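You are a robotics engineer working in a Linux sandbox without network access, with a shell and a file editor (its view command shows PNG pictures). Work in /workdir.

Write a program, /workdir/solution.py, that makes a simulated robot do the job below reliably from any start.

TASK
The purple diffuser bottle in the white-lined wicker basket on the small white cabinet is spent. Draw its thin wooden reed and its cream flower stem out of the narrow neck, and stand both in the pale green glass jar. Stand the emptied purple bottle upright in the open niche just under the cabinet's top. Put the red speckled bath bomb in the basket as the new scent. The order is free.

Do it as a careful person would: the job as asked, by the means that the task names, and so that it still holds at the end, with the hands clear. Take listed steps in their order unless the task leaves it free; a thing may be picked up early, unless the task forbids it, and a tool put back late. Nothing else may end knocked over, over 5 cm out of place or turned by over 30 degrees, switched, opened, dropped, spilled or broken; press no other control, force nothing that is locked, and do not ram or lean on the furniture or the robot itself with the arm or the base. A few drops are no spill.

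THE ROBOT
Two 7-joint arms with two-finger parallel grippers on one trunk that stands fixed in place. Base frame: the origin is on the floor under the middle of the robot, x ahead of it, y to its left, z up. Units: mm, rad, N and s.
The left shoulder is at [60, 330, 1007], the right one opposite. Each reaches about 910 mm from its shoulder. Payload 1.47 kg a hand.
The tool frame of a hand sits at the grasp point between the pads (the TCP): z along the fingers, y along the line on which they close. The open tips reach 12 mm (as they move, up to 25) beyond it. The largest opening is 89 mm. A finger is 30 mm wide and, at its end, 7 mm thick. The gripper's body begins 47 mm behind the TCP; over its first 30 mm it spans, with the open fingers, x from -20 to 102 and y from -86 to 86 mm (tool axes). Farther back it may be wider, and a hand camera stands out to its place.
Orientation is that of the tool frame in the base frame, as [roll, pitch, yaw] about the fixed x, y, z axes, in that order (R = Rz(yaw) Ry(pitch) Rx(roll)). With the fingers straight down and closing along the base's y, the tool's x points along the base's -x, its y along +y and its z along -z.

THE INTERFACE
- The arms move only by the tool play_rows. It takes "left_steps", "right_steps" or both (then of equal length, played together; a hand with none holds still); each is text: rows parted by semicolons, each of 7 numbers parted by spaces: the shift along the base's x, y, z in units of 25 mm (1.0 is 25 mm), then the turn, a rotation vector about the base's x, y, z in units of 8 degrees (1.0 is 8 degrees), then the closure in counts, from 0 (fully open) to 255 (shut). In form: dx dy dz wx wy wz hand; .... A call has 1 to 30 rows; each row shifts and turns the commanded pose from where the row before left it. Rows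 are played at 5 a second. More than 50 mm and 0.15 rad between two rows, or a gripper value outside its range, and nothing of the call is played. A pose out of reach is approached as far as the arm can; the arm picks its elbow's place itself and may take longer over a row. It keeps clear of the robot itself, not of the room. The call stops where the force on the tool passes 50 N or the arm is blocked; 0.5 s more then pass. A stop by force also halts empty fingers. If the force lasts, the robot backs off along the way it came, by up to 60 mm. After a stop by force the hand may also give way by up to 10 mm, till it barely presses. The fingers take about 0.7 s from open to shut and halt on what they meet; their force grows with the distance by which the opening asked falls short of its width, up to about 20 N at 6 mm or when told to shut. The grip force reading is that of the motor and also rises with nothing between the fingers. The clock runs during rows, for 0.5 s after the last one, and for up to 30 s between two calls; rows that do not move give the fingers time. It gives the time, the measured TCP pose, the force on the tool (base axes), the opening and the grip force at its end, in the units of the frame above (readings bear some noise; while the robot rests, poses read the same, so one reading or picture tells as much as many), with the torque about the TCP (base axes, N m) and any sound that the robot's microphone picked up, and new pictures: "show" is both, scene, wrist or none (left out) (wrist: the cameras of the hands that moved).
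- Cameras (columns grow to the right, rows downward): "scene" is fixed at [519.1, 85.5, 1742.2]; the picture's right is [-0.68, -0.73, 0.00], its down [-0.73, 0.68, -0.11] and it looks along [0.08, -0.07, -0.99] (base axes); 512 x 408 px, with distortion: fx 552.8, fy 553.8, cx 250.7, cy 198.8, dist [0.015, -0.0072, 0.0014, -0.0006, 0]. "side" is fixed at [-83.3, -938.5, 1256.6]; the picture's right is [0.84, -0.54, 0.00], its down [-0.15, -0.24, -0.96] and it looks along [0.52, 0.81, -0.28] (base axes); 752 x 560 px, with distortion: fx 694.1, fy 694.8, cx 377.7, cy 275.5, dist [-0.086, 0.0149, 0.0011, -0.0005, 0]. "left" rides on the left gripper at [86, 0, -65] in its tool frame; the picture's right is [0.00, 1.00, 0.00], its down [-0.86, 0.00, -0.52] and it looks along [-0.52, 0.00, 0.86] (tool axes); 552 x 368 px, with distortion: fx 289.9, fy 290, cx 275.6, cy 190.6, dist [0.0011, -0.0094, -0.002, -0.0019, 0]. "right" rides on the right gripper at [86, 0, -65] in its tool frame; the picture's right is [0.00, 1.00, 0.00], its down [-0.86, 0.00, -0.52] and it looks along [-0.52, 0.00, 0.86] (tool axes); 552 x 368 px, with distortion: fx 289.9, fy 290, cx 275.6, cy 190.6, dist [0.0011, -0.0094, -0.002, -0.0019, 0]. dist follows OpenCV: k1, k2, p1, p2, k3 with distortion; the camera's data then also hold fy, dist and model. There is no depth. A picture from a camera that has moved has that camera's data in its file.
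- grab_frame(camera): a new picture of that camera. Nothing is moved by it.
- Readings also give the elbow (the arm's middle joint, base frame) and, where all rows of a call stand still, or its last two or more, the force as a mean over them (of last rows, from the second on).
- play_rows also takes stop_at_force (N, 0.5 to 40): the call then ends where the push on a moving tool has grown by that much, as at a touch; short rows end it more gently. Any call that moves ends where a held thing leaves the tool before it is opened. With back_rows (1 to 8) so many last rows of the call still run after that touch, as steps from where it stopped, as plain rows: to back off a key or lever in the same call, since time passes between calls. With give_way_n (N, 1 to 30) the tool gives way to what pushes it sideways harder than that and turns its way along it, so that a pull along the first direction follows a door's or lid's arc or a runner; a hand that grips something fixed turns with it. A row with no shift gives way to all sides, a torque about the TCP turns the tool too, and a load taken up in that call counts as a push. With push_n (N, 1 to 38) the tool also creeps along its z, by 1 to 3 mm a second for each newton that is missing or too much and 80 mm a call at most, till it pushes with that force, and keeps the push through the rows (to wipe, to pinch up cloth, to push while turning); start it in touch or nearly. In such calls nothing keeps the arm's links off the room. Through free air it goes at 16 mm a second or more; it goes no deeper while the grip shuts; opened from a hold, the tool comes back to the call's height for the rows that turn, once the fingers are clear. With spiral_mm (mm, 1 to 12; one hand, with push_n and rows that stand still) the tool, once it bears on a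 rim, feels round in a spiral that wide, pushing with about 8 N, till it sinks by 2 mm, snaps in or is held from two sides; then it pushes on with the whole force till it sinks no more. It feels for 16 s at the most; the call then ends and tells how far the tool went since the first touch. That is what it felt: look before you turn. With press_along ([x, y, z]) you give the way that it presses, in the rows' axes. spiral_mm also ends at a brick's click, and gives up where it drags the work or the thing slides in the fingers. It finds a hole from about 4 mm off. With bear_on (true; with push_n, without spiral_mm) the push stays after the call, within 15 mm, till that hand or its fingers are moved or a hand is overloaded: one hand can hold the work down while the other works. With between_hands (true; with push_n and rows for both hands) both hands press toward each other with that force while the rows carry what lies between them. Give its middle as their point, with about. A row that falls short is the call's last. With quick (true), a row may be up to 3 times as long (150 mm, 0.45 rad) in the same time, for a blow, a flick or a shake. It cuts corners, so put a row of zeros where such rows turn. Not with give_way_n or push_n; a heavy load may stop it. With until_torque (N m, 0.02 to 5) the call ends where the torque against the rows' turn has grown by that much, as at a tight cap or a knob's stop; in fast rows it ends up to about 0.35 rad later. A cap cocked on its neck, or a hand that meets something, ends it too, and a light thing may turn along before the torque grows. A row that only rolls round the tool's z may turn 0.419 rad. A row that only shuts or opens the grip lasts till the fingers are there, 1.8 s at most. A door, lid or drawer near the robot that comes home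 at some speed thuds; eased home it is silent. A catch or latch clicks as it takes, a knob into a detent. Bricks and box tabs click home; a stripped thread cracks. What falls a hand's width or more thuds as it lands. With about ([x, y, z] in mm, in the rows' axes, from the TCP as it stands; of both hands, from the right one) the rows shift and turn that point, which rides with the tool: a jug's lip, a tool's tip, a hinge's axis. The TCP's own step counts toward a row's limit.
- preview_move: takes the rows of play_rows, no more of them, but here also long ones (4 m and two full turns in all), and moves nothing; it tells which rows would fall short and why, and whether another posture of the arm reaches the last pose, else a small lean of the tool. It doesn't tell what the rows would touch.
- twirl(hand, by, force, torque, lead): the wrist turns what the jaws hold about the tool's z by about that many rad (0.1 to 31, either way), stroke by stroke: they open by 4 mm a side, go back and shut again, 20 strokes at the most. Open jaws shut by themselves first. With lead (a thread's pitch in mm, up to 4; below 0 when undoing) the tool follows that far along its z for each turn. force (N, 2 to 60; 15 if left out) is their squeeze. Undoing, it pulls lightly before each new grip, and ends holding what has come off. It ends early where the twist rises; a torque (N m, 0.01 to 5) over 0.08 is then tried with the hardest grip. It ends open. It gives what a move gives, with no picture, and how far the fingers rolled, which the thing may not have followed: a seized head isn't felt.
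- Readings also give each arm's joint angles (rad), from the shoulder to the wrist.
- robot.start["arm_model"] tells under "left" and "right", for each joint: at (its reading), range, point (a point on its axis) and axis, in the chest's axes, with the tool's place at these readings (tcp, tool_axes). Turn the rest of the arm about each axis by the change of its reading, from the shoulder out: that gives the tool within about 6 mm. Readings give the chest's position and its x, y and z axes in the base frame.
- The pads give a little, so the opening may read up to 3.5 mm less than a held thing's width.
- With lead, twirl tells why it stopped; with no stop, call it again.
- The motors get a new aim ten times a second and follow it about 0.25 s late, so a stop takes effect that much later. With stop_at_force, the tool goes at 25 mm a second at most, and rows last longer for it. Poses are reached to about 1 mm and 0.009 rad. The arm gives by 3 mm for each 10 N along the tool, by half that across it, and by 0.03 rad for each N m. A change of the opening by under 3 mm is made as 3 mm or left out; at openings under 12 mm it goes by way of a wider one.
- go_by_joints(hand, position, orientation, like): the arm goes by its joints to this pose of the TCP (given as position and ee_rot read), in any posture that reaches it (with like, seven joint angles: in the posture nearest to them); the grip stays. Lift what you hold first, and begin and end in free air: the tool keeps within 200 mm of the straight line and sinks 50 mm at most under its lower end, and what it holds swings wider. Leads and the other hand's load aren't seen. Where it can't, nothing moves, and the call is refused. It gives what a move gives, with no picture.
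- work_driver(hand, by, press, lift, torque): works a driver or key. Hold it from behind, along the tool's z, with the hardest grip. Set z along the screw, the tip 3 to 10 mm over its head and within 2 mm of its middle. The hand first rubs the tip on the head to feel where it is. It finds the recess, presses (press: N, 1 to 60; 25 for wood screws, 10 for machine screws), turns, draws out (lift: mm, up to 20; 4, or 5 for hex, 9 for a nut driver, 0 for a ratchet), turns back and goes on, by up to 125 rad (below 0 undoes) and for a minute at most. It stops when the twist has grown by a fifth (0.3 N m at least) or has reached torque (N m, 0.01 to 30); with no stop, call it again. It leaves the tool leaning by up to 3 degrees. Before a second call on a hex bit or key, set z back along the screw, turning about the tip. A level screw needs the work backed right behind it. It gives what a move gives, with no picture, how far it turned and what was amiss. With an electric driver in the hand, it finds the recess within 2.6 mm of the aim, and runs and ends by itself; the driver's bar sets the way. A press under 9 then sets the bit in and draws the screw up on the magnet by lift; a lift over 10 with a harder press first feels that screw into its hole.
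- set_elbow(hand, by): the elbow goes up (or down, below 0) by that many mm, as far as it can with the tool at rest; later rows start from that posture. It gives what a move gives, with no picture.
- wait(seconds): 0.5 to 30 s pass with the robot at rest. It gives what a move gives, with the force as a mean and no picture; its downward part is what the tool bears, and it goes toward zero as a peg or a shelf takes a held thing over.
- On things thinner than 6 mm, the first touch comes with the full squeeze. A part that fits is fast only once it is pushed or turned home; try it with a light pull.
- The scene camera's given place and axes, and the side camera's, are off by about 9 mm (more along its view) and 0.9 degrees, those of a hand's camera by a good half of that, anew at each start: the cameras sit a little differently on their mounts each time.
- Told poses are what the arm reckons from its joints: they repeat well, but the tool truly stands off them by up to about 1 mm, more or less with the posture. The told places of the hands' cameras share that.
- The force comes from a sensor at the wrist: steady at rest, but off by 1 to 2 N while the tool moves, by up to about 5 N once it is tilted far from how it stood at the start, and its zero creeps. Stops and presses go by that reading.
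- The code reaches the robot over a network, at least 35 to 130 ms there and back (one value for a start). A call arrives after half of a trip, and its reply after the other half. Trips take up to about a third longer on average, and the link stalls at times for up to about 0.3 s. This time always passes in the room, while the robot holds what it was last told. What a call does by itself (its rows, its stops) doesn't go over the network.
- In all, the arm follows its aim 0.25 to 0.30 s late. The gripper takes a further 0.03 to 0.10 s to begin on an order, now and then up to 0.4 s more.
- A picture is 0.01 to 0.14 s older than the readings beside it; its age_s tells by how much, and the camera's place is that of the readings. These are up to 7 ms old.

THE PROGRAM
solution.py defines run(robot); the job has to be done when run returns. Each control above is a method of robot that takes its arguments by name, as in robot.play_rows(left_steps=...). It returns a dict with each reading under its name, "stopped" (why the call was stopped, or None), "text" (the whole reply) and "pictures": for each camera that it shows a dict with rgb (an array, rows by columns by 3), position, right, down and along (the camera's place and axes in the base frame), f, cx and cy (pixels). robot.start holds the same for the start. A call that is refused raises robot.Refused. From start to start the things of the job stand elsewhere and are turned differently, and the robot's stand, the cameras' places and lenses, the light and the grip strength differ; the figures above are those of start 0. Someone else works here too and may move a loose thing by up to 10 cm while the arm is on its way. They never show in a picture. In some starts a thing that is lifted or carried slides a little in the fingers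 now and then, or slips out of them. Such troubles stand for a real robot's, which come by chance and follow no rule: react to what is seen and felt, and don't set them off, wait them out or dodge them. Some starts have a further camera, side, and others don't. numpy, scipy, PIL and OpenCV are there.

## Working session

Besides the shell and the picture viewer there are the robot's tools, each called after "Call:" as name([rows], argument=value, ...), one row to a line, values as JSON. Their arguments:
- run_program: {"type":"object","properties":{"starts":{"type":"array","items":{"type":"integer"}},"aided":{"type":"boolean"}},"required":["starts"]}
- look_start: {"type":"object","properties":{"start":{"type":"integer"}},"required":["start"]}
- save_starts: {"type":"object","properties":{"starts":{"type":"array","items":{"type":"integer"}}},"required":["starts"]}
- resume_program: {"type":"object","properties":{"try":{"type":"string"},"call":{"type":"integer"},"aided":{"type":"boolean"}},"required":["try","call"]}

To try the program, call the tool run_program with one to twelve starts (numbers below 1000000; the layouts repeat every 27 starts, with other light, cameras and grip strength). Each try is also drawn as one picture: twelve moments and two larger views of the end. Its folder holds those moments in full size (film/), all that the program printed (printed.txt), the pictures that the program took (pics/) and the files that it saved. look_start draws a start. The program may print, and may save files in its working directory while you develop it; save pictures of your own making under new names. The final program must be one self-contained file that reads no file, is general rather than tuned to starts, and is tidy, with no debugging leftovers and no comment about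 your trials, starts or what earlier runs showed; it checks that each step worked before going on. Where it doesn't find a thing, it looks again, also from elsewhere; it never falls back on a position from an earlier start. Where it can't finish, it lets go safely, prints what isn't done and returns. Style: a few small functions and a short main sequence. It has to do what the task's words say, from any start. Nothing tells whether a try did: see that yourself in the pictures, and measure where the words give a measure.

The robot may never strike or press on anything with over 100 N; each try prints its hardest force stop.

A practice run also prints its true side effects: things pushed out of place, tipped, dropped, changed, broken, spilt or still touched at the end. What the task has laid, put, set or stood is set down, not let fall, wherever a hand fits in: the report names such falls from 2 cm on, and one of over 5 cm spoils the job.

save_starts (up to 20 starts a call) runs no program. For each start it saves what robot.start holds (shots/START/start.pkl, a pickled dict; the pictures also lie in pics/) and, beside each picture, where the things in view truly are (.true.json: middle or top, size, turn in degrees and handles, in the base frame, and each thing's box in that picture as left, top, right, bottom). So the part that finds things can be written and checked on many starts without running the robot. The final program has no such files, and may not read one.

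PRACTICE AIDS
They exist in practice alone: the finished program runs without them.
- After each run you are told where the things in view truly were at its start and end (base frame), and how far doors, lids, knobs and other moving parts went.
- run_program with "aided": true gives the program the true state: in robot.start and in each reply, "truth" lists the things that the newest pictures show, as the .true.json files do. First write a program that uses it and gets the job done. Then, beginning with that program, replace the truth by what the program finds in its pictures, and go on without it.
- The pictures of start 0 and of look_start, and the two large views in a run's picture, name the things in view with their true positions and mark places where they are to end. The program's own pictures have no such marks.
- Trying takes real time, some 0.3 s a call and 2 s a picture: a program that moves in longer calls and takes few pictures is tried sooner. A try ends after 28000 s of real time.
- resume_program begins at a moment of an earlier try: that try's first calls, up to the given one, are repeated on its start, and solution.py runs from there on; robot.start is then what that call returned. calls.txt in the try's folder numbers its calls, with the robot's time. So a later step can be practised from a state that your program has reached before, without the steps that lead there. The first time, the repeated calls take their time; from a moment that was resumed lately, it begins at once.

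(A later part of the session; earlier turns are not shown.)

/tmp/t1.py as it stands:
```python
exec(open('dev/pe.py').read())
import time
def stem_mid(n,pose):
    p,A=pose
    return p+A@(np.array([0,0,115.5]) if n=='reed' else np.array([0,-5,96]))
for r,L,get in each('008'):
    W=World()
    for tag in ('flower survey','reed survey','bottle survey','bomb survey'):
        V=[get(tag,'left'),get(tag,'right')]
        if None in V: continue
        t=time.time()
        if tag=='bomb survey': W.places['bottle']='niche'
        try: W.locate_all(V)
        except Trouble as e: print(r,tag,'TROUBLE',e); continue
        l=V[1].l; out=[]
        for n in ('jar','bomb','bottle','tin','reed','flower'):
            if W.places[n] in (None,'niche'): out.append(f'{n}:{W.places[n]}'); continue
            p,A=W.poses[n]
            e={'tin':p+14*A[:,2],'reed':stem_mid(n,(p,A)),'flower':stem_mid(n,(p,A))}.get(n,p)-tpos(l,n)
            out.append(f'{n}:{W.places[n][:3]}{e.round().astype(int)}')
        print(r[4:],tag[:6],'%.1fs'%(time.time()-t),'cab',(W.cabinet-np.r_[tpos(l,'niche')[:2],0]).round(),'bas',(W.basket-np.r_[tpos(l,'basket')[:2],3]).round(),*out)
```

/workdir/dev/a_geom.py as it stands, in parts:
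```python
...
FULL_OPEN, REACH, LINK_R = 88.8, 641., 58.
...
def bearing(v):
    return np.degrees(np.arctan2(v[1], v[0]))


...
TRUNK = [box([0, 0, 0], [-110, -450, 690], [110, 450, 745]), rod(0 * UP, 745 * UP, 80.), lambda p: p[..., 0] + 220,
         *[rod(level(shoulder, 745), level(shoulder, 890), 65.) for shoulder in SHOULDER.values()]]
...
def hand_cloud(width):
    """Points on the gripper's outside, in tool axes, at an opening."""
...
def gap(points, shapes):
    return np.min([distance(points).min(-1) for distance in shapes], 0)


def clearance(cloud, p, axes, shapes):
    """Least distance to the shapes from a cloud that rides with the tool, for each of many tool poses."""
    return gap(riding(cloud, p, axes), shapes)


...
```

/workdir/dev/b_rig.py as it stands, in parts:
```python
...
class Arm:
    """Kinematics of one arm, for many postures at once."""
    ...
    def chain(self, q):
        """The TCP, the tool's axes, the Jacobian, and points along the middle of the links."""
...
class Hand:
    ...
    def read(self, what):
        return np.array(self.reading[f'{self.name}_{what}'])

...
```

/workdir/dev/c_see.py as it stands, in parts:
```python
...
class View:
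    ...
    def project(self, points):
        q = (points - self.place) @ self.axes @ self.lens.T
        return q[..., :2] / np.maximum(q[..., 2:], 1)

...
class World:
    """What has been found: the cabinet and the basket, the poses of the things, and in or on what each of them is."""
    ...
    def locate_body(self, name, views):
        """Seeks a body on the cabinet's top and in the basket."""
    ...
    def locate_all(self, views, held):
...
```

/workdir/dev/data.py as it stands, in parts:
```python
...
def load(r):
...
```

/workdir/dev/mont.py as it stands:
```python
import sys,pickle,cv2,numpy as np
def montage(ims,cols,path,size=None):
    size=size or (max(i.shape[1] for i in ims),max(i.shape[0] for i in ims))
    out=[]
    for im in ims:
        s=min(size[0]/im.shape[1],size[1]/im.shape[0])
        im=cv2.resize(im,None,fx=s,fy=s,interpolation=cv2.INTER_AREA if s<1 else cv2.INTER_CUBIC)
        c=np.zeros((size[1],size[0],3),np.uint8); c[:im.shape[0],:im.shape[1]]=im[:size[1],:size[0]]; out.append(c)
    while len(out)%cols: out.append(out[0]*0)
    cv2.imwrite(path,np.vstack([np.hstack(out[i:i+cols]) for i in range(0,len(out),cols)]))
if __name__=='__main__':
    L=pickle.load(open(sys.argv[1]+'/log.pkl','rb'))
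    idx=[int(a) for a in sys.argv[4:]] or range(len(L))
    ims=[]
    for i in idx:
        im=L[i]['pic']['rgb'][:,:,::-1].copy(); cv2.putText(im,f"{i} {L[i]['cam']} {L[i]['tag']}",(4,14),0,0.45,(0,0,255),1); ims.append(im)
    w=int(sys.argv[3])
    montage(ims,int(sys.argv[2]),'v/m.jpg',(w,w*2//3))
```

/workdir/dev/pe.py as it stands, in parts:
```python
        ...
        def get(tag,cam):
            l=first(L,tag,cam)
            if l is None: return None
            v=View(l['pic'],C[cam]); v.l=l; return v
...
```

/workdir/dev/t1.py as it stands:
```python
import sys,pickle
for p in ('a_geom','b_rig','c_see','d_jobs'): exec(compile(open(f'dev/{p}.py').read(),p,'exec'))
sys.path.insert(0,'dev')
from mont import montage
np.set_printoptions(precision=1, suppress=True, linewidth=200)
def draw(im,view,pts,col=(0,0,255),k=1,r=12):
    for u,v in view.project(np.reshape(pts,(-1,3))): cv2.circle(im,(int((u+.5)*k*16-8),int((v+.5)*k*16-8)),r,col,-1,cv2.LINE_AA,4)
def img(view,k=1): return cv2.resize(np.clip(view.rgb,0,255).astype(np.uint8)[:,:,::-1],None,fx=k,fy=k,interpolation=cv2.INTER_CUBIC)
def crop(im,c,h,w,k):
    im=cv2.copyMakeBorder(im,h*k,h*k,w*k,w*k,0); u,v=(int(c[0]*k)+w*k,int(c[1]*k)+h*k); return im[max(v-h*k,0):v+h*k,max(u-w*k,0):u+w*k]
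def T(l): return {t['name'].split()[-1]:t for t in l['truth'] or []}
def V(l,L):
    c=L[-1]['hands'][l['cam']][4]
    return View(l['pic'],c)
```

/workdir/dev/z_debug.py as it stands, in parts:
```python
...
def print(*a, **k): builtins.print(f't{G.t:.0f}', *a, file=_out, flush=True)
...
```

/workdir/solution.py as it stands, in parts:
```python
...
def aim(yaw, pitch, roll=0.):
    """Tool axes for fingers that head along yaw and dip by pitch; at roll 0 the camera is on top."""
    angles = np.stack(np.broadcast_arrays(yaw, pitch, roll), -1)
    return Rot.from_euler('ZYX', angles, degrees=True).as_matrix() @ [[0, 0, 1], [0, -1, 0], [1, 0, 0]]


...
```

```bash
cd /workdir; cat > dev/q1.py <<'E'
exec(open('dev/t1.py').read())
np.set_printoptions(precision=2)
for run in ('011_start258',):
    d=pickle.load(open(f'runs/{run}/moves.pkl','rb')); M=d['moves']; arm=Arm(d['start'],'right')
    print(arm.low,arm.high); print(arm.model['point']); print(arm.model['axis'], arm.model['at'])
    for m in M:
        if m['hand']=='right' and m['pose'][0][2]<800:
            p,A,J,links=arm.chain(m['q'][None])
            print(round(m['t']),m['stage'],m['q'],m['pose'][0].round(),'trunk',np.round([gap(links,[s])[0]-LINK_R for s in TRUNK]),'elb',links[0,[2,3,4]].round().tolist(),'wr',links[0,-1].round(),'like' in m['args'])
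E
python3 dev/q1.py; grep -E 'put_bottle|niche' -A3 runs/008_start15/trace.txt | head -30; ls runs/008_start15
```

```text
[-3.05 -2.02 -3.05 -0.05 -3.05 -1.66 -3.05] [3.05 2.06 3.05 3.16 3.05 2.5  3.05]
[[  60.  -330.     0. ]
 [  60.  -330.     0. ]
 [   8.7 -412.3  276.5]
 [  48.1 -381.6  292.9]
 [ 310.2 -178.6  408.7]
 [ 310.2 -178.6  408.7]
 [ 369.1 -130.5  311.7]]
[[ 0.    0.    1.  ]
 [-0.85  0.53  0.  ]
 [-0.18 -0.28  0.94]
 [-0.64  0.76  0.11]
 [ 0.77  0.63  0.11]
 [-0.63  0.77  0.  ]
 [ 0.    0.   -1.  ]] [ 1.01 -0.34 -0.33  1.78 -0.11  1.68 -2.46]
178 put_bottle [ 0.24  0.82  0.86  2.2  -2.21  1.12  2.68] [407. 109. 741.] trunk [185. 205. 291. 257. 126.] elb [[268.0, -279.0, 1207.0], [281.0, -234.0, 1182.0], [337.0, -185.0, 1203.0]] wr [263.  13. 933.] True
180 put_bottle [ 0.45  1.05  0.62  2.13 -2.43  1.38  2.72] [416.  86. 653.] trunk [ 95. 121. 298. 246. 109.] elb [[288.0, -219.0, 1153.0], [294.0, -182.0, 1116.0], [350.0, -128.0, 1120.0]] wr [240.   8. 825.] False
193 back_off [ 0.51  0.87  0.82  2.43 -2.18  1.56  2.82] [304.  59. 712.] trunk [ 84.  91. 287. 226. 122.] elb [[256.0, -221.0, 1195.0], [258.0, -176.0, 1168.0], [293.0, -107.0, 1170.0]] wr [127. -12. 886.] True
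195 back_off [ 0.28  0.42  0.75  2.5  -1.92  1.03  2.47] [387. -20. 770.] trunk [198. 217. 260. 307. 148.] elb [[174.0, -297.0, 1275.0], [198.0, -253.0, 1259.0], [244.0, -196.0, 1283.0]] wr [229. -55. 971.] True
226 put_bottle [ 0.47  0.8   0.58  2.32 -2.27  1.4   2.31] [430.  22. 714.] trunk [121. 144. 284. 273. 127.] elb [[247.0, -236.0, 1212.0], [262.0, -197.0, 1180.0], [313.0, -139.0, 1188.0]] wr [234. -26. 875.] True
227 put_bottle [ 0.5   0.99  0.55  2.19 -2.44  1.43  2.56] [425.  60. 664.] trunk [ 91. 117. 294. 260. 113.] elb [[276.0, -213.0, 1167.0], [284.0, -177.0, 1130.0], [338.0, -121.0, 1132.0]] wr [236. -11. 824.] False
238 back_off [ 0.5   0.99  0.55  2.19 -2.44  1.43  2.56] [425.  60. 664.] trunk [ 91. 117. 294. 261. 113.] elb [[275.0, -213.0, 1168.0], [284.0, -177.0, 1130.0], [338.0, -121.0, 1132.0]] wr [236. -11. 825.] False
275 put_bottle [ 0.53  0.77  0.54  2.31 -2.29  1.44  2.34] [438.  39. 736.] trunk [121. 142. 281. 263. 129.] elb [[236.0, -226.0, 1217.0], [250.0, -186.0, 1185.0], [299.0, -127.0, 1195.0]] wr [229. -17. 878.] True
277 put_bottle [-0.07  1.57  0.95  2.21 -3.    1.74  2.08] [427.  72. 658.] trunk [ 74. 105. 319. 284.  64.] elb [[352.0, -351.0, 1008.0], [355.0, -309.0, 978.0], [420.0, -276.0, 951.0]] wr [234. -38. 789.] False
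290 back_off [-0.03  1.09  0.87  2.36 -2.83  1.43  2.21] [429.  63. 709.] trunk [130. 163. 309. 324. 105.] elb [[320.0, -337.0, 1142.0], [337.0, -297.0, 1112.0], [402.0, -257.0, 1105.0]] wr [262. -68. 856.] True
291 back_off [-0.02  0.65  0.82  2.52 -2.69  1.12  2.31] [425.  13. 753.] trunk [182. 218. 281. 361. 137.] elb [[238.0, -334.0, 1240.0], [267.0, -296.0, 1218.0], [330.0, -251.0, 1227.0]] wr [ 271. -105.  923.] True
calls.txt
corr.pkl
film
film.png
log.pkl
moves.pkl
pics
printed.txt
solution.py
trace.txt
```

View /workdir/start0/pics/000_side.png

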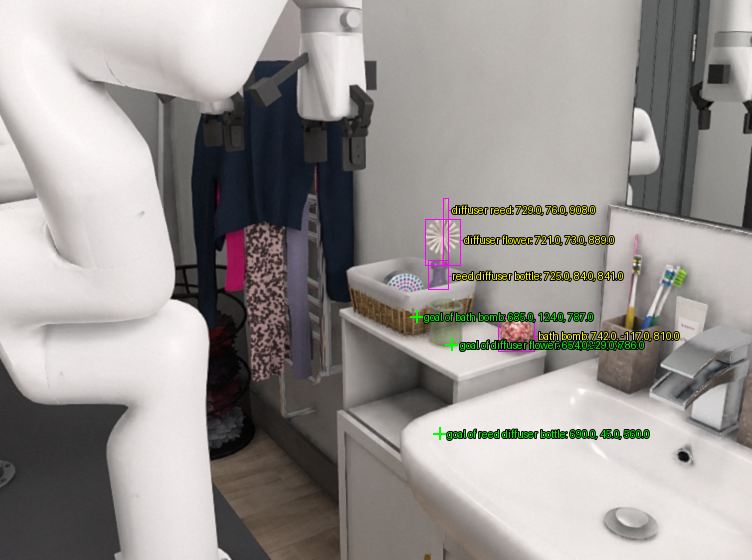

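```bash
cd /workdir; cat > dev/q2.py <<'E'
exec(open('dev/t1.py').read())
import glob
np.set_printoptions(precision=2)
st=pickle.load(open('shots/15/start.pkl','rb')); arm=Arm(st,'right')
for run in ('007_start15','008_start15','011_start258'):
    try: d=pickle.load(open(f'runs/{run}/moves.pkl','rb'))
    except Exception as e: print(run,e); continue
    M=d['moves'] if isinstance(d,dict) else d
    print(run)
    for m in M:
        if m['hand']=='right' and m['pose'][0][2]<790:
            p,A=m['pose']; fl=p-247*A[:,2]; links=arm.chain(m['q'][None])[3][0]
            print(round(m['t']),m['stage'],m['q'],p.round(),Rot.from_matrix(A@aim(0,0).T).as_euler('ZYX',degrees=True).round(),'fl',fl.round(),'wr',links[-1].round())
E
python3 dev/q2.py; grep -n "def put_bottle" -A22 runs/008_start15/solution.py; grep -rn "robot's body" runs/*/trace.txt runs/*/printed.txt | cut -c1-220 | head -20
```

```text
007_start15
runs/007_start15/trace.txt:93:  !! TEXT t116 right hand out of reach, approached as far as the arm can: row 13 (row 13: the arm would meet the robot's body; short by 7.0 mm and 0.0 rad)
runs/008_start15/trace.txt:109:  !! TEXT t133 right hand out of reach, approached as far as the arm can: row 22 (row 22: the arm would meet the robot's body; short by 7.0 mm and 0.0 rad)
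runs/008_start15/trace.txt:114:  !! TEXT t138 right hand out of reach, approached as far as the arm can: row 1 (row 1: the arm would meet the robot's body; short by 17.0 mm and 0.0 rad)
runs/008_start15/trace.txt:142:  !! TEXT t219 left hand out of reach, approached as far as the arm can: row 12 (row 12: the arm would meet the robot's body; short by 24.0 mm and 0.0 rad)
runs/008_start15/trace.txt:143:  !! TEXT t219 left hand out of reach, approached as far as the arm can: row 1 (row 1: the arm would meet the robot's body; short by 40.0 mm and 0.0 rad)
runs/008_start15/trace.txt:144:  !! TEXT t220 left hand out of reach, approached as far as the arm can: row 1 (row 1: the arm would meet the robot's body; short by 40.0 mm and 0.0 rad)
runs/008_start15/trace.txt:145:  !! TEXT t221 left hand out of reach, approached as far as the arm can: row 1 (row 1: the arm would meet the robot's body; short by 40.0 mm and 0.0 rad)
runs/008_start15/trace.txt:146:  !! TEXT t222 left hand out of reach, approached as far as the arm can: row 1 (row 1: the arm would meet the robot's body; short by 40.0 mm and 0.0 rad)
runs/008_start15/trace.txt:147:  !! TEXT t222 left hand out of reach, approached as far as the arm can: row 1 (row 1: the arm would meet the robot's body; short by 40.0 mm and 0.0 rad)
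runs/008_start15/trace.txt:148:  !! TEXT t223 left hand out of reach, approached as far as the arm can: row 1 (row 1: the arm would meet the robot's body; short by 40.0 mm and 0.0 rad)
runs/008_start15/trace.txt:149:  !! TEXT t224 left hand out of reach, approached as far as the arm can: row 1 (row 1: the arm would meet the robot's body; short by 40.0 mm and 0.0 rad)
runs/008_start15/trace.txt:150:  !! TEXT t225 left hand out of reach, approached as far as the arm can: row 1 (row 1: the arm would meet the robot's body; short by 40.0 mm and 0.0 rad)
runs/008_start15/trace.txt:151:  !! TEXT t226 left hand out of reach, approached as far as the arm can: row 1 (row 1: the arm would meet the robot's body; short by 40.0 mm and 0.0 rad)
runs/008_start15/trace.txt:152:  !! TEXT t226 left hand out of reach, approached as far as the arm can: row 1 (row 1: the arm would meet the robot's body; short by 40.0 mm and 0.0 rad)
runs/008_start15/trace.txt:153:  !! TEXT t227 left hand out of reach, approached as far as the arm can: row 1 (row 1: the arm would meet the robot's body; short by 40.0 mm and 0.0 rad)
runs/008_start15/trace.txt:154:  !! TEXT t228 left hand out of reach, approached as far as the arm can: row 1 (row 1: the arm would meet the robot's body; short by 40.0 mm and 0.0 rad)
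runs/008_start15/trace.txt:155:  !! TEXT t229 left hand out of reach, approached as far as the arm can: row 1 (row 1: the arm would meet the robot's body; short by 40.0 mm and 0.0 rad)
runs/008_start15/trace.txt:156:  !! TEXT t230 left hand out of reach, approached as far as the arm can: row 1 (row 1: the arm would meet the robot's body; short by 40.0 mm and 0.0 rad)
runs/008_start15/trace.txt:157:  !! TEXT t230 left hand out of reach, approached as far as the arm can: row 1 (row 1: the arm would meet the robot's body; short by 40.0 mm and 0.0 rad)
runs/008_start15/trace.txt:158:  !! TEXT t231 left hand out of reach, approached as far as the arm can: row 1 (row 1: the arm would meet the robot's body; short by 40.0 mm and 0.0 rad)Traceback (most recent call last):
  File "/workdir/dev/q2.py", line 11, in <module>
    if m['hand']=='right' and m['pose'][0][2]<790:
                              ~^^^^^^^^
KeyError: 'pose'
```

```bash
cd /workdir; sed -n 98,122p runs/008_start15/trace.txt | cut -c1-220; python3 - <<'E'
import pickle,numpy as np
np.set_printoptions(precision=2,suppress=True,linewidth=200)
d=pickle.load(open('runs/008_start15/moves.pkl','rb')); M=d['moves'] if isinstance(d,dict) else d
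print(M[0].keys())
E
grep -n "def put_bottle\|def stand_bottle\|def place_bottle" -A25 runs/008_start15/solution.py | head -50
```

```text
   t115 r at [ 498.   -3. 1052.] err 1.4 0.2 q [ 1.9 -0.3 -1.2  2.6  0.  -0.5 -0.4] F [1.0, -0.2, -0.4] w 70.1 g 0.0
   held 43.2
   t119 l at [ 449.   50. 1191.] err 0.5 0.0 q [ 1.8 -1.  -0.8  2.3 -1.1  0.8  0.6] F [-1.7, 1.9, 1.6] w 48.0 g 0.1
   t121 l at [ 419.  240. 1100.] err 0.8 0.4 q [ 1.1 -1.5 -0.7  2.8 -1.4  0.8  0.8] F [-3.4, 2.9, 2.6] w 48.0 g 0.0
    route right 8 wanted 25 lack 0.0
   !! posture right -2.11 None None
  !! via rest
    route right 0 wanted 25 lack 0.0
    route right 8 wanted 25 lack 0.0
   !! posture right -32.78 None None
  !! no posture
  !! TEXT t133 right hand out of reach, approached as far as the arm can: row 22 (row 22: the arm would meet the robot's body; short by 7.0 mm and 0.0 rad)
   t133 r at [360.  37. 699.] err 116.3 4.4 q [ 3.1 -1.3 -2.2  2.5 -2.9  1.8  2.3] F [1.0, 0.3, -1.7] w 43.2 g 27.5
  !! TROUBLE the right hand did not arrive: out of reach
  !! TEXT t137 heard: crash
  !! t137 move: bottle [364.  39. 719.] -> [  -148.   7849. -59946.] yaw -53.0 tilt 2 z [-60001.0, -59891.0]
  !! TEXT t138 right hand out of reach, approached as far as the arm can: row 1 (row 1: the arm would meet the robot's body; short by 17.0 mm and 0.0 rad)
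    route left 0 wanted 25 lack 0.0
    posture left -0.04 None None
   t140 l at [ 384.  112. 1084.] err 1.3 0.3 q [ 1.3 -1.1 -0.5  2.8 -1.6  0.8  1.4] F [-3.7, 3.2, 2.8] w 48.0 g 0.1
    route right 7 wanted 25 lack 0.0
   !! posture right -3.97 None None
  !! via rest
    route right 0 wanted 25 lack 0.0
    route right 0 wanted 25 lack 0.0
dict_keys(['hand', 't', 'q', 'p', 'w'])
```

```bash
cd /workdir; for s in 130 142 182 215 224 258 286 309 326 362; do echo "== $s  $(grep -m1 cabinet runs/011_start$s/trace.txt | cut -c1-60)"; grep -E 'stem .* jar' runs/011_start$s/trace.txt | awk '{printf "%s ", $1; for(i=4;i<=NF;i++) if($i!="jar") printf "%s ", $i; printf "| "}'; echo; done; sed -n '/-- put_flower/,/-- survey/p' runs/011_start286/trace.txt | cut -c1-160; sed -n '/-- put_reed/,/-- survey/p' runs/011_start182/trace.txt | cut -c1-160
```

```text
== 130  t12    cabinet [692.  85.  -1.] [  2. -10.  -1.] 0.58
t71 flower [ 1 -5 2] 0.65 az 156 | t116 reed [-13 -63 5] 0.22 az -168 | t116 flower [46 7 -1] 0.43 az 68 | t193 reed [-13 -63 5] 0.23 az -168 | t193 flower [49 9 -2] 0.43 az 68 | t265 reed [-13 -64 5] 0.22 az -167 | t265 flower [45 6 -1] 0.38 az 64 | 
== 142  t11    cabinet [695.  43.   0.] [ 5. -2.  0.] 0.57
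t57 flower [9 7 1] 0.51 az 173 | t102 reed [ 5 -1 -2] 0.57 az -132 | t102 flower [ 5 -1 2] 0.45 az 156 | t177 reed [ 0 15 7] 0.54 az 178 | t177 flower [10 6 6] 0.23 az 167 | t236 reed [ 0 15 7] 0.55 az 178 | t236 flower [9 1 6] 0.26 az 152 | 
== 182  t12    cabinet [737.  41.  -1.] [-3. -4. -1.] 0.77
t54 flower [-5 -2 4] 0.48 az -174 | t96 reed [ -2 -24 8] 0.32 az 154 | t96 flower [-13 17 1] 0.27 az -175 | t170 reed [ -2 -24 8] 0.31 az 154 | t170 flower [-13 16 6] 0.31 az 170 | t244 reed [ -2 -23 8] 0.31 az 154 | t244 flower [-7 36 8] 0.31 az 176 | 
== 215  t11    cabinet [787.  47.  -0.] [-3.  2. -0.] 0.71
t57 flower [-7 9 5] 0.73 az -107 | t102 reed [-2 41 0] 0.43 az 164 | t102 flower [1 2 1] 0.77 az -50 | t164 reed [-2 36 0] 0.42 az 163 | t164 flower [2 2 0] 0.75 az -48 | t260 reed [-2 39 0] 0.42 az 163 | t260 flower [2 2 0] 0.76 az -50 | 
== 224  t11    cabinet [741.  -7.  -0.] [ 1. -2. -0.] 0.66
t63 flower [ 6 -2 0] 0.47 az -130 | t112 reed [0 0 1] 0.83 az 68 | t112 flower [ 4 -10 5] 0.42 az -170 | t128 reed [-2 -1 1] 0.85 az 66 | t128 flower [ 4 -11 5] 0.42 az -171 | t202 reed [-1 1 1] 0.82 az 68 | t202 flower [ 4 -14 2] 0.43 az -162 | t273 reed [-2 -1 1] 0.85 az 66 | t273 flower [ 4 -14 1] 0.42 az -161 | 
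== 258  t10    cabinet [587.  91.  -0.] [587.  91.  -0.] 0.38
t67 flower [ 0 -6 -3] 0.56 az -134 | t120 reed [-16 -14 9] 0.68 az 144 | t120 flower [16 31 11] 0.51 az 130 | t207 reed [-12 -8 10] 0.41 az 146 | t207 flower [43 12 10] 0.23 az -34 | t257 reed [-12 -7 10] 0.41 az 147 | t257 flower [49 24 9] 0.25 az 55 | t296 reed [-6 -9 11] 0.37 az 124 | t296 flower [27 32 10] 0.27 az 54 | t296 reed [-6 -6 10] 0.35 az 123 | t296 flower [26 33 10] 0.25 az 42 | t446 reed [ 1 3 -7] 0.77 az -75 | t446 flower [-1 -3 -2] 0.56 az -138 | 
== 286  t10    cabinet [794.  45.   0.] [ 4. -0.  0.] 0.70
t52 flower [ 5 6 -1] 0.42 az 179 | t94 reed [-12 -8 0] 0.22 az 168 | t94 flower [44 24 3] 0.28 az 84 | t161 reed [-11 -8 0] 0.23 az 168 | t161 flower [58 14 4] 0.25 az 21 | t242 reed [-11 -7 0] 0.23 az 168 | t242 flower [47 27 4] 0.32 az 76 | 
== 309  t10    cabinet [741.  43.  -0.] [ 1. -2. -0.] 0.67
t56 flower [ 1 -2 1] 0.51 az -172 | t102 reed [ -8 -13 7] 0.62 az 166 | t102 flower [-8 -1 4] 0.24 az -176 | t172 reed [ -7 -15 7] 0.62 az 166 | t172 flower [-2 8 5] 0.24 az -178 | t243 reed [ -7 -14 7] 0.61 az 168 | t243 flower [-1 -2 2] 0.23 az 177 | 
== 326  t11    cabinet [792.  44.   1.] [ 2. -1.  1.] 0.71
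t56 flower [5 6 5] 0.47 az 166 | t102 reed [-21 -8 3] 0.56 az 164 | t102 flower [59 23 6] 0.44 az 71 | t167 reed [-21 -8 2] 0.58 az 163 | t167 flower [59 22 6] 0.44 az 73 | t250 reed [-22 -9 2] 0.58 az 164 | t250 flower [52 17 9] 0.42 az 74 | 
== 362  t11    cabinet [695.  -3.  -1.] [ 5.  2. -1.] 0.60
t60 flower [ 6 -5 2] 0.54 az 150 | t114 reed [-3 8 3] 0.27 az 104 | t114 flower [17 11 1] 0.41 az 107 | t190 reed [-1 6 3] 0.28 az 104 | t190 flower [ 0 -12 1] 0.36 az 167 | t259 reed [0 5 2] 0.28 az 106 | t259 flower [ 0 -12 2] 0.36 az 165 | 
t23 -- put_flower
t28    #6 body jar [3 3 0] 0.65
t28    leanings [187. 175. 199. 163.] [15. 14. 14. 14.]
t33    #7 body jar [3 3 0] 0.63
t33    #7 held flower [ 3 -1  0] -> [0 0 8] tilt 1/ 1
t34    #8 body jar [3 3 0] 0.63
t34    #8 held flower [-2  0  9] -> [-2  0  9] tilt 0/ 0
t40 !! put_flower: jar [750. -13. 820.]->[756. -10. 820.] yaw -85.0 tilt None
t40    #9 body jar [3 4 0] 0.59
t42 !! put_flower: jar [756. -10. 820.]->[762.  -8. 820.] yaw -86.0 tilt None
t42    let go left flower foot [774.  -5. 792.] [-7 -1  7] F [-1.  0.  1.]
t44  m put_flower: flower [738.  -5. 871.]->[732.  -7. 866.] yaw -46.0 tilt 33
t45 -- survey
t66 -- put_reed
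t69    #14 body jar [-3 -1  0] 0.56
t69    leanings [146. 134. 158. 122.] [6. 6. 4. 4.]
t76    #15 body jar [-2 -1  0] 0.55
t76    #15 held reed [1 1 0] -> [ 1  0 -1] tilt 1/ 1
t77    #16 body jar [-2 -1  0] 0.53
t77    #16 held reed [2 0 0] -> [ 1  1 -2] tilt 0/ 1
t83  m put_reed: flower [673. -66. 865.]->[670. -66. 865.] yaw -45.0 tilt 34
t83    #17 body jar [-4 -2  0] 0.56
t85 !! put_reed: jar [698. -48. 820.]->[695. -49. 820.] yaw -96.0 tilt None
t85    let go left reed foot [708. -58. 788.] [ 2  0 -1] F [ 0. -0.  0.]
t86  m put_reed: reed [661. -28. 891.]->[663. -28. 883.] yaw 18.0 tilt 34
t86  m put_reed: flower [670. -66. 865.]->[672. -69. 866.] yaw -22.0 tilt 32
t88 -- survey
```

```bash
cd /workdir; cat > dev/q2.py <<'E'
exec(open('dev/t1.py').read())
np.set_printoptions(precision=2)
st=pickle.load(open('shots/15/start.pkl','rb')); arm=Arm(st,'right')
d=pickle.load(open(f'runs/011_start258/moves.pkl','rb'))
for m in d['moves']:
    if m['hand']=='right' and m['pose'][0][2]<790:
        p,A=m['pose']; fl=p-247*A[:,2]
        print(round(m['t']),m['stage'],p.round(),Rot.from_matrix(A@aim(0,0).T).as_euler('ZYX',degrees=True).round(),'fl',fl.round(),[round(clearance(hand_cloud(44),p,A,[s])) for s in TRUNK], 'like' in m['args'])
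for run in ('007_start15','008_start15'):
  d=pickle.load(open(f'runs/{run}/moves.pkl','rb')); M=d['moves'] if isinstance(d,dict) else d
  for m in M:
    if m['hand']=='right' and m['p'][2]<790:
        p,A,_,l=[x[0] for x in arm.chain(np.array(m['q'])[None])]; fl=p-247*A[:,2]
        print(round(m['t']),p.round(),Rot.from_matrix(A@aim(0,0).T).as_euler('ZYX',degrees=True).round(),'fl',fl.round(),[round(clearance(hand_cloud(44),p,A,[s])) for s in TRUNK])
import json
c=json.load(open('start0/pics/000_side.json')); print({k:v for k,v in c.items() if k in('position','f','cx','cy')})
Ax=np.column_stack([c['right'],c['down'],c['along']])
for u,v in ((212,385),(250,470),(290,558)):
    r=Ax@[(u-c['cx'])/c['f'],(v-c['cy'])/c['f'],1]; print([(np.array(c['position'])+r*(z-c['position'][2])/r[2]).round() for z in (740,700)])
E
python3 dev/q2.py
```

```text
178 put_bottle [407. 109. 741.] [17. 37. 17.] fl [217.  53. 889.] [135, 156, 367, 204, 284] True
180 put_bottle [416.  86. 653.] [13. 27.  4.] fl [202.  36. 766.] [25, 58, 354, 210, 262] False
193 back_off [304.  59. 712.] [13. 27.  4.] fl [ 90.   8. 823.] [17, 30, 242, 203, 218] True
195 back_off [387. -20. 770.] [ -0.  37. -10.] fl [189. -19. 918.] [141, 159, 340, 256, 220] True
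226 put_bottle [430.  22. 714.] [  6.  23. -26.] fl [204.  -1. 810.] [52, 72, 357, 240, 231] True
227 put_bottle [425.  60. 664.] [ 12.  23. -11.] fl [203.  11. 760.] [26, 57, 356, 233, 240] False
238 back_off [425.  60. 664.] [ 12.  23. -11.] fl [203.  11. 760.] [26, 57, 356, 233, 239] False
275 put_bottle [438.  39. 736.] [  8.  17. -26.] fl [204.   6. 810.] [49, 71, 360, 235, 236] True
277 put_bottle [427.  72. 658.] [14. 22. -7.] fl [204.  18. 748.] [27, 59, 357, 228, 246] False
290 back_off [429.  63. 709.] [ 24.  23. -11.] fl [221. -30. 805.] [61, 90, 372, 284, 206] True
291 back_off [425.  13. 753.] [ 26.  27. -17.] fl [227. -82. 865.] [118, 151, 377, 324, 164] True
116 [412.  54. 764.] [20. 22. -0.] fl [197. -25. 856.] [92, 107, 349, 271, 202]
133 [360.  37. 698.] [19. 22. -0.] fl [143. -39. 790.] [10, 28, 295, 261, 173]
137 [360.  37. 699.] [19. 22. -0.] fl [144. -39. 790.] [10, 28, 296, 262, 173]
138 [360.  37. 698.] [19. 22. -0.] fl [144. -39. 790.] [10, 28, 296, 262, 172]
{'position': [-83.3, -938.5, 1256.6], 'f': 694.1, 'cx': 377.7, 'cy': 275.5}
[array([262., 132., 740.]), array([289., 215., 700.])]
[array([ 215., -151.,  740.]), array([238., -90., 700.])]
[array([ 183., -340.,  740.]), array([ 204., -294.,  700.])]
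```

```bash
cd /workdir; cat > dev/q3.py <<'E'
exec(open('dev/t1.py').read())
ims=[]
for s,k in ((130,2),(286,2),(326,2),(258,2),(182,2),(309,2)):
    L=pickle.load(open(f'runs/011_start{s}/log.pkl','rb'))
    S=[l for l in L if l['tag']=='survey']
    for l in S[2*k:2*k+2]:
        v=V(l,L); t={**T(S[2*k]),**T(S[2*k+1])}; j=np.array(t['jar'].get('centre',t['jar'].get('top')),float); j[2]=880
        im=img(v,3); draw(im,v,[t['flower']['centre']],k=3,r=40); draw(im,v,[t['reed']['centre']],(0,200,0),k=3,r=40)
        ims.append(crop(im,v.project(j+[-30,0,0]),70,80,3))
rows=[np.hstack([cv2.resize(i,(400,350)) for i in ims[i:i+4]]) for i in range(0,12,4)]
cv2.imwrite('v/m.jpg',np.vstack(rows))
E
python3 dev/q3.py
```

```text
(no output)
```

View /workdir/v/m.jpg

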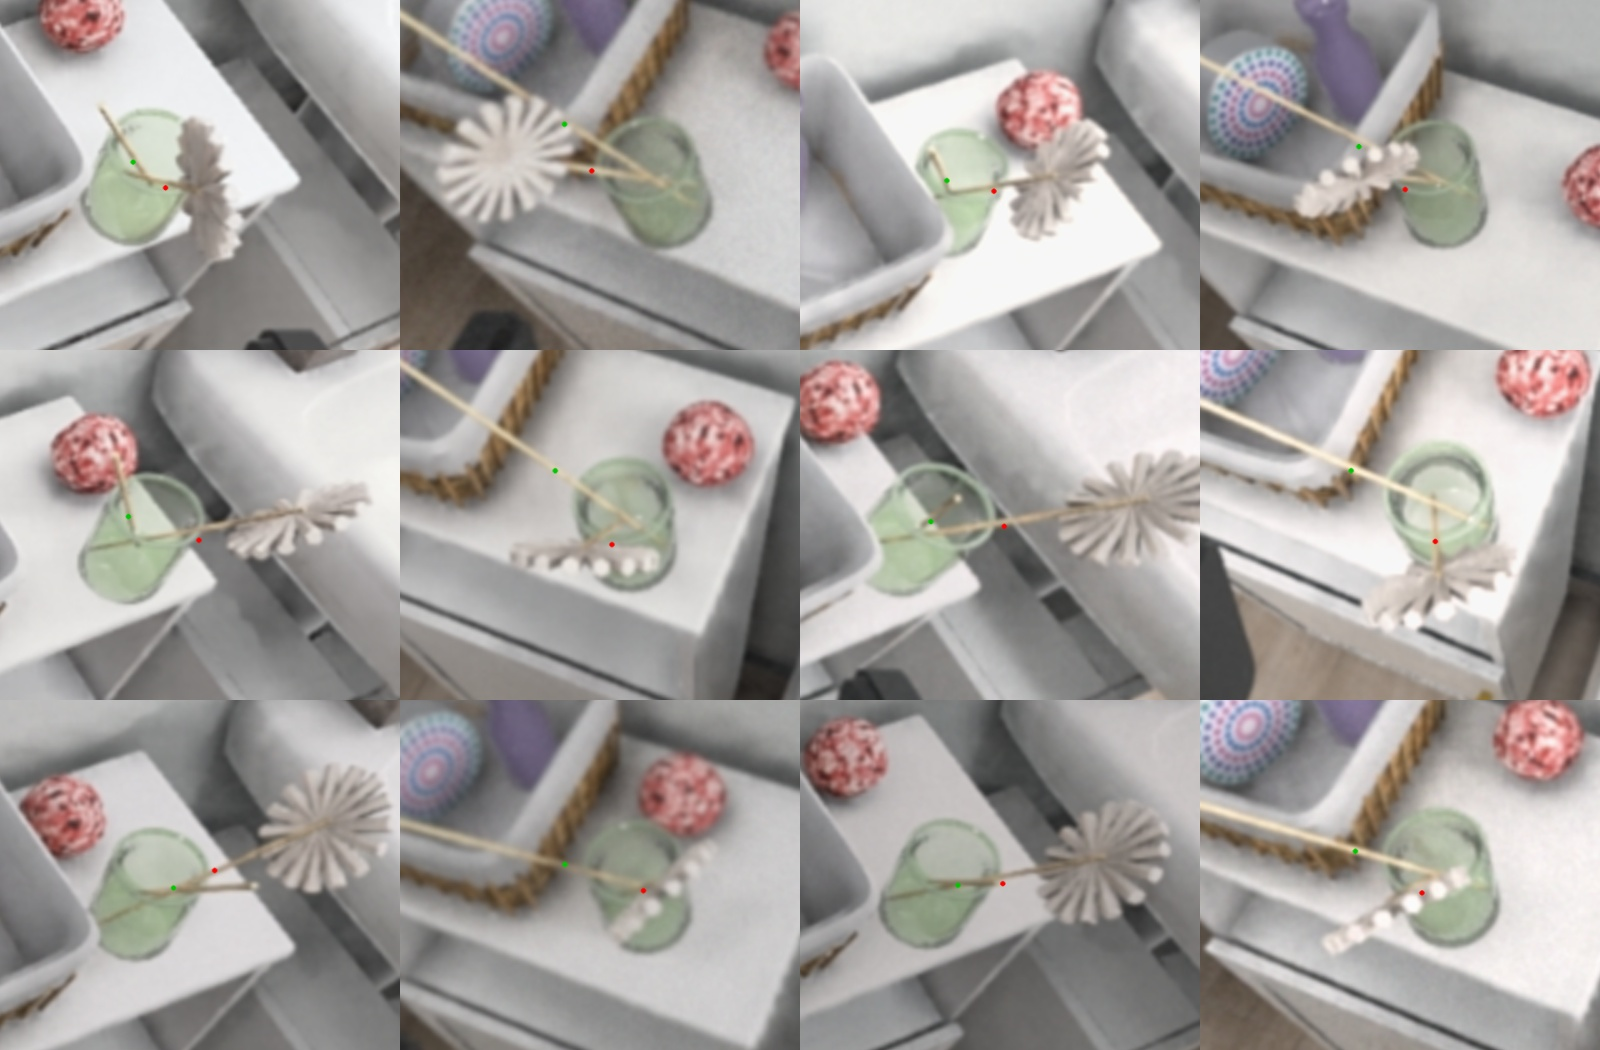

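```bash
cd /workdir; cat > dev/sj_prep.py <<'E'
exec(open('dev/t1.py').read())
import glob,re
out=[]
for run in sorted(glob.glob('runs/010_*')+glob.glob('runs/011_*')):
    L=pickle.load(open(run+'/log.pkl','rb')); Mv=pickle.load(open(run+'/moves.pkl','rb'))['moves']
    idx=[i for i,l in enumerate(L) if l['tag']=='survey' and l['cam']=='left' and i+1<len(L)]
    w=World(); w.locate_all([V(L[idx[0]],L),V(L[idx[0]+1],L)],(None,None))
    seq=[]
    for i in idx[1:]:
        a,b=L[i],L[i+1]; t={**T(a),**T(b)}; views=[V(a,L),V(b,L)]
        w.locate_body('jar',views)
        if not w.places['jar']: continue
        j=w['jar']; d=dict(run=run,t=a['t'],pics=[(l['pic'],L[-1]['hands'][l['cam']][4]) for l in (a,b)],jar=j,basket=w.basket,cabinet=w.cabinet,true={},rel={})
        for n in ('reed','flower'):
            if n in t and np.hypot(*(np.array(t[n]['centre'])-j)[:2])<75 and t[n]['tilt']>22 and t[n]['tilt']<45: d['true'][n]=np.array(t[n]['centre'])
            # the released pose
            P=[l for l in L[:i] if l['tag']=='put_'+n and l['hands']['left'][1]==n]
            if P:
                (p,A),_,hold,*_=P[-1]['hands']['left']; d['rel'][n]=(p+A@hold[0],A@hold[1])
        out.append(d); seq.append(' '.join(f"{n[0]}{bearing(d['true'][n]-j)%360:.0f}" for n in d['true']))
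    print(run[5:],'rel',[f"{n[0]}{bearing(p[1][:,2])%360:.0f}" for n,p in d['rel'].items()],' | '.join(seq),flush=True)
pickle.dump(out,open('dev/sj.pkl','wb'))
E
export OMP_NUM_THREADS=1; time python3 dev/sj_prep.py
```

```text
010_start111 rel ['r210', 'f150'] f162 | r214 f169 | r215 f169 | r216 f169 | r215 f168
010_start146 rel ['r209', 'f255'] f252 | r217 f254 | r217 f253 | r209 f243 | r215 f254 | r215 f253
010_start39 rel ['r45', 'f150'] f165 | r42 f177 | r50 f173 | r46 f182 | r67 f172
010_start61 rel ['r239', 'f179'] f178 | r238 f183 | r238 f184 | r238 f184 | r238 f184 | r238 f184 | r238 f184
010_start76 rel ['r315', 'f151'] f143 | f142 | r315 f136 | r315 f136 |  |  |  |  |  |  |  |  |  |  |  |  | 
010_start77 rel ['r104', 'f135'] f152 | r100 f138 | r100 f137 | r101 f138
011_start130 rel ['r104', 'f141'] f157 | r110 f146 | r110 f146 | r111 f147
011_start142 rel ['r226', 'f191'] f181 | r224 f143 | r225 f141 | r225 f142
011_start182 rel ['r145', 'f208'] f217 | r144 f223 | r143 f222 | r144 f222
011_start215 rel ['r203', 'f265'] f267 | r205 f329 | r204 f328 | r204 f329
011_start224 rel ['r66', 'f212'] f217 | r64 f210 | r63 f211 | r63 f212 | r64 f211
011_start258 rel ['r109', 'f218'] f215 | r113 f206 | r101 f227 | r101 f227 | r100 f262 | r100 f262 | r288 f211
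011_start286 rel ['r125', 'f187'] f180 | r129 f181 | r130 f181 | r129 f181
011_start309 rel ['r134', 'f195'] f198 | r137 f199 | r137 f198 | r137 f197
011_start326 rel ['r108', 'f193'] f194 | r108 f192 | r109 f191 | r107 f188
011_start362 rel ['r111', 'f149'] f161 | r111 f155 | r111 f155 | r112 f156
real	0m28.568s
user	0m27.806s
sys	0m2.103s
```

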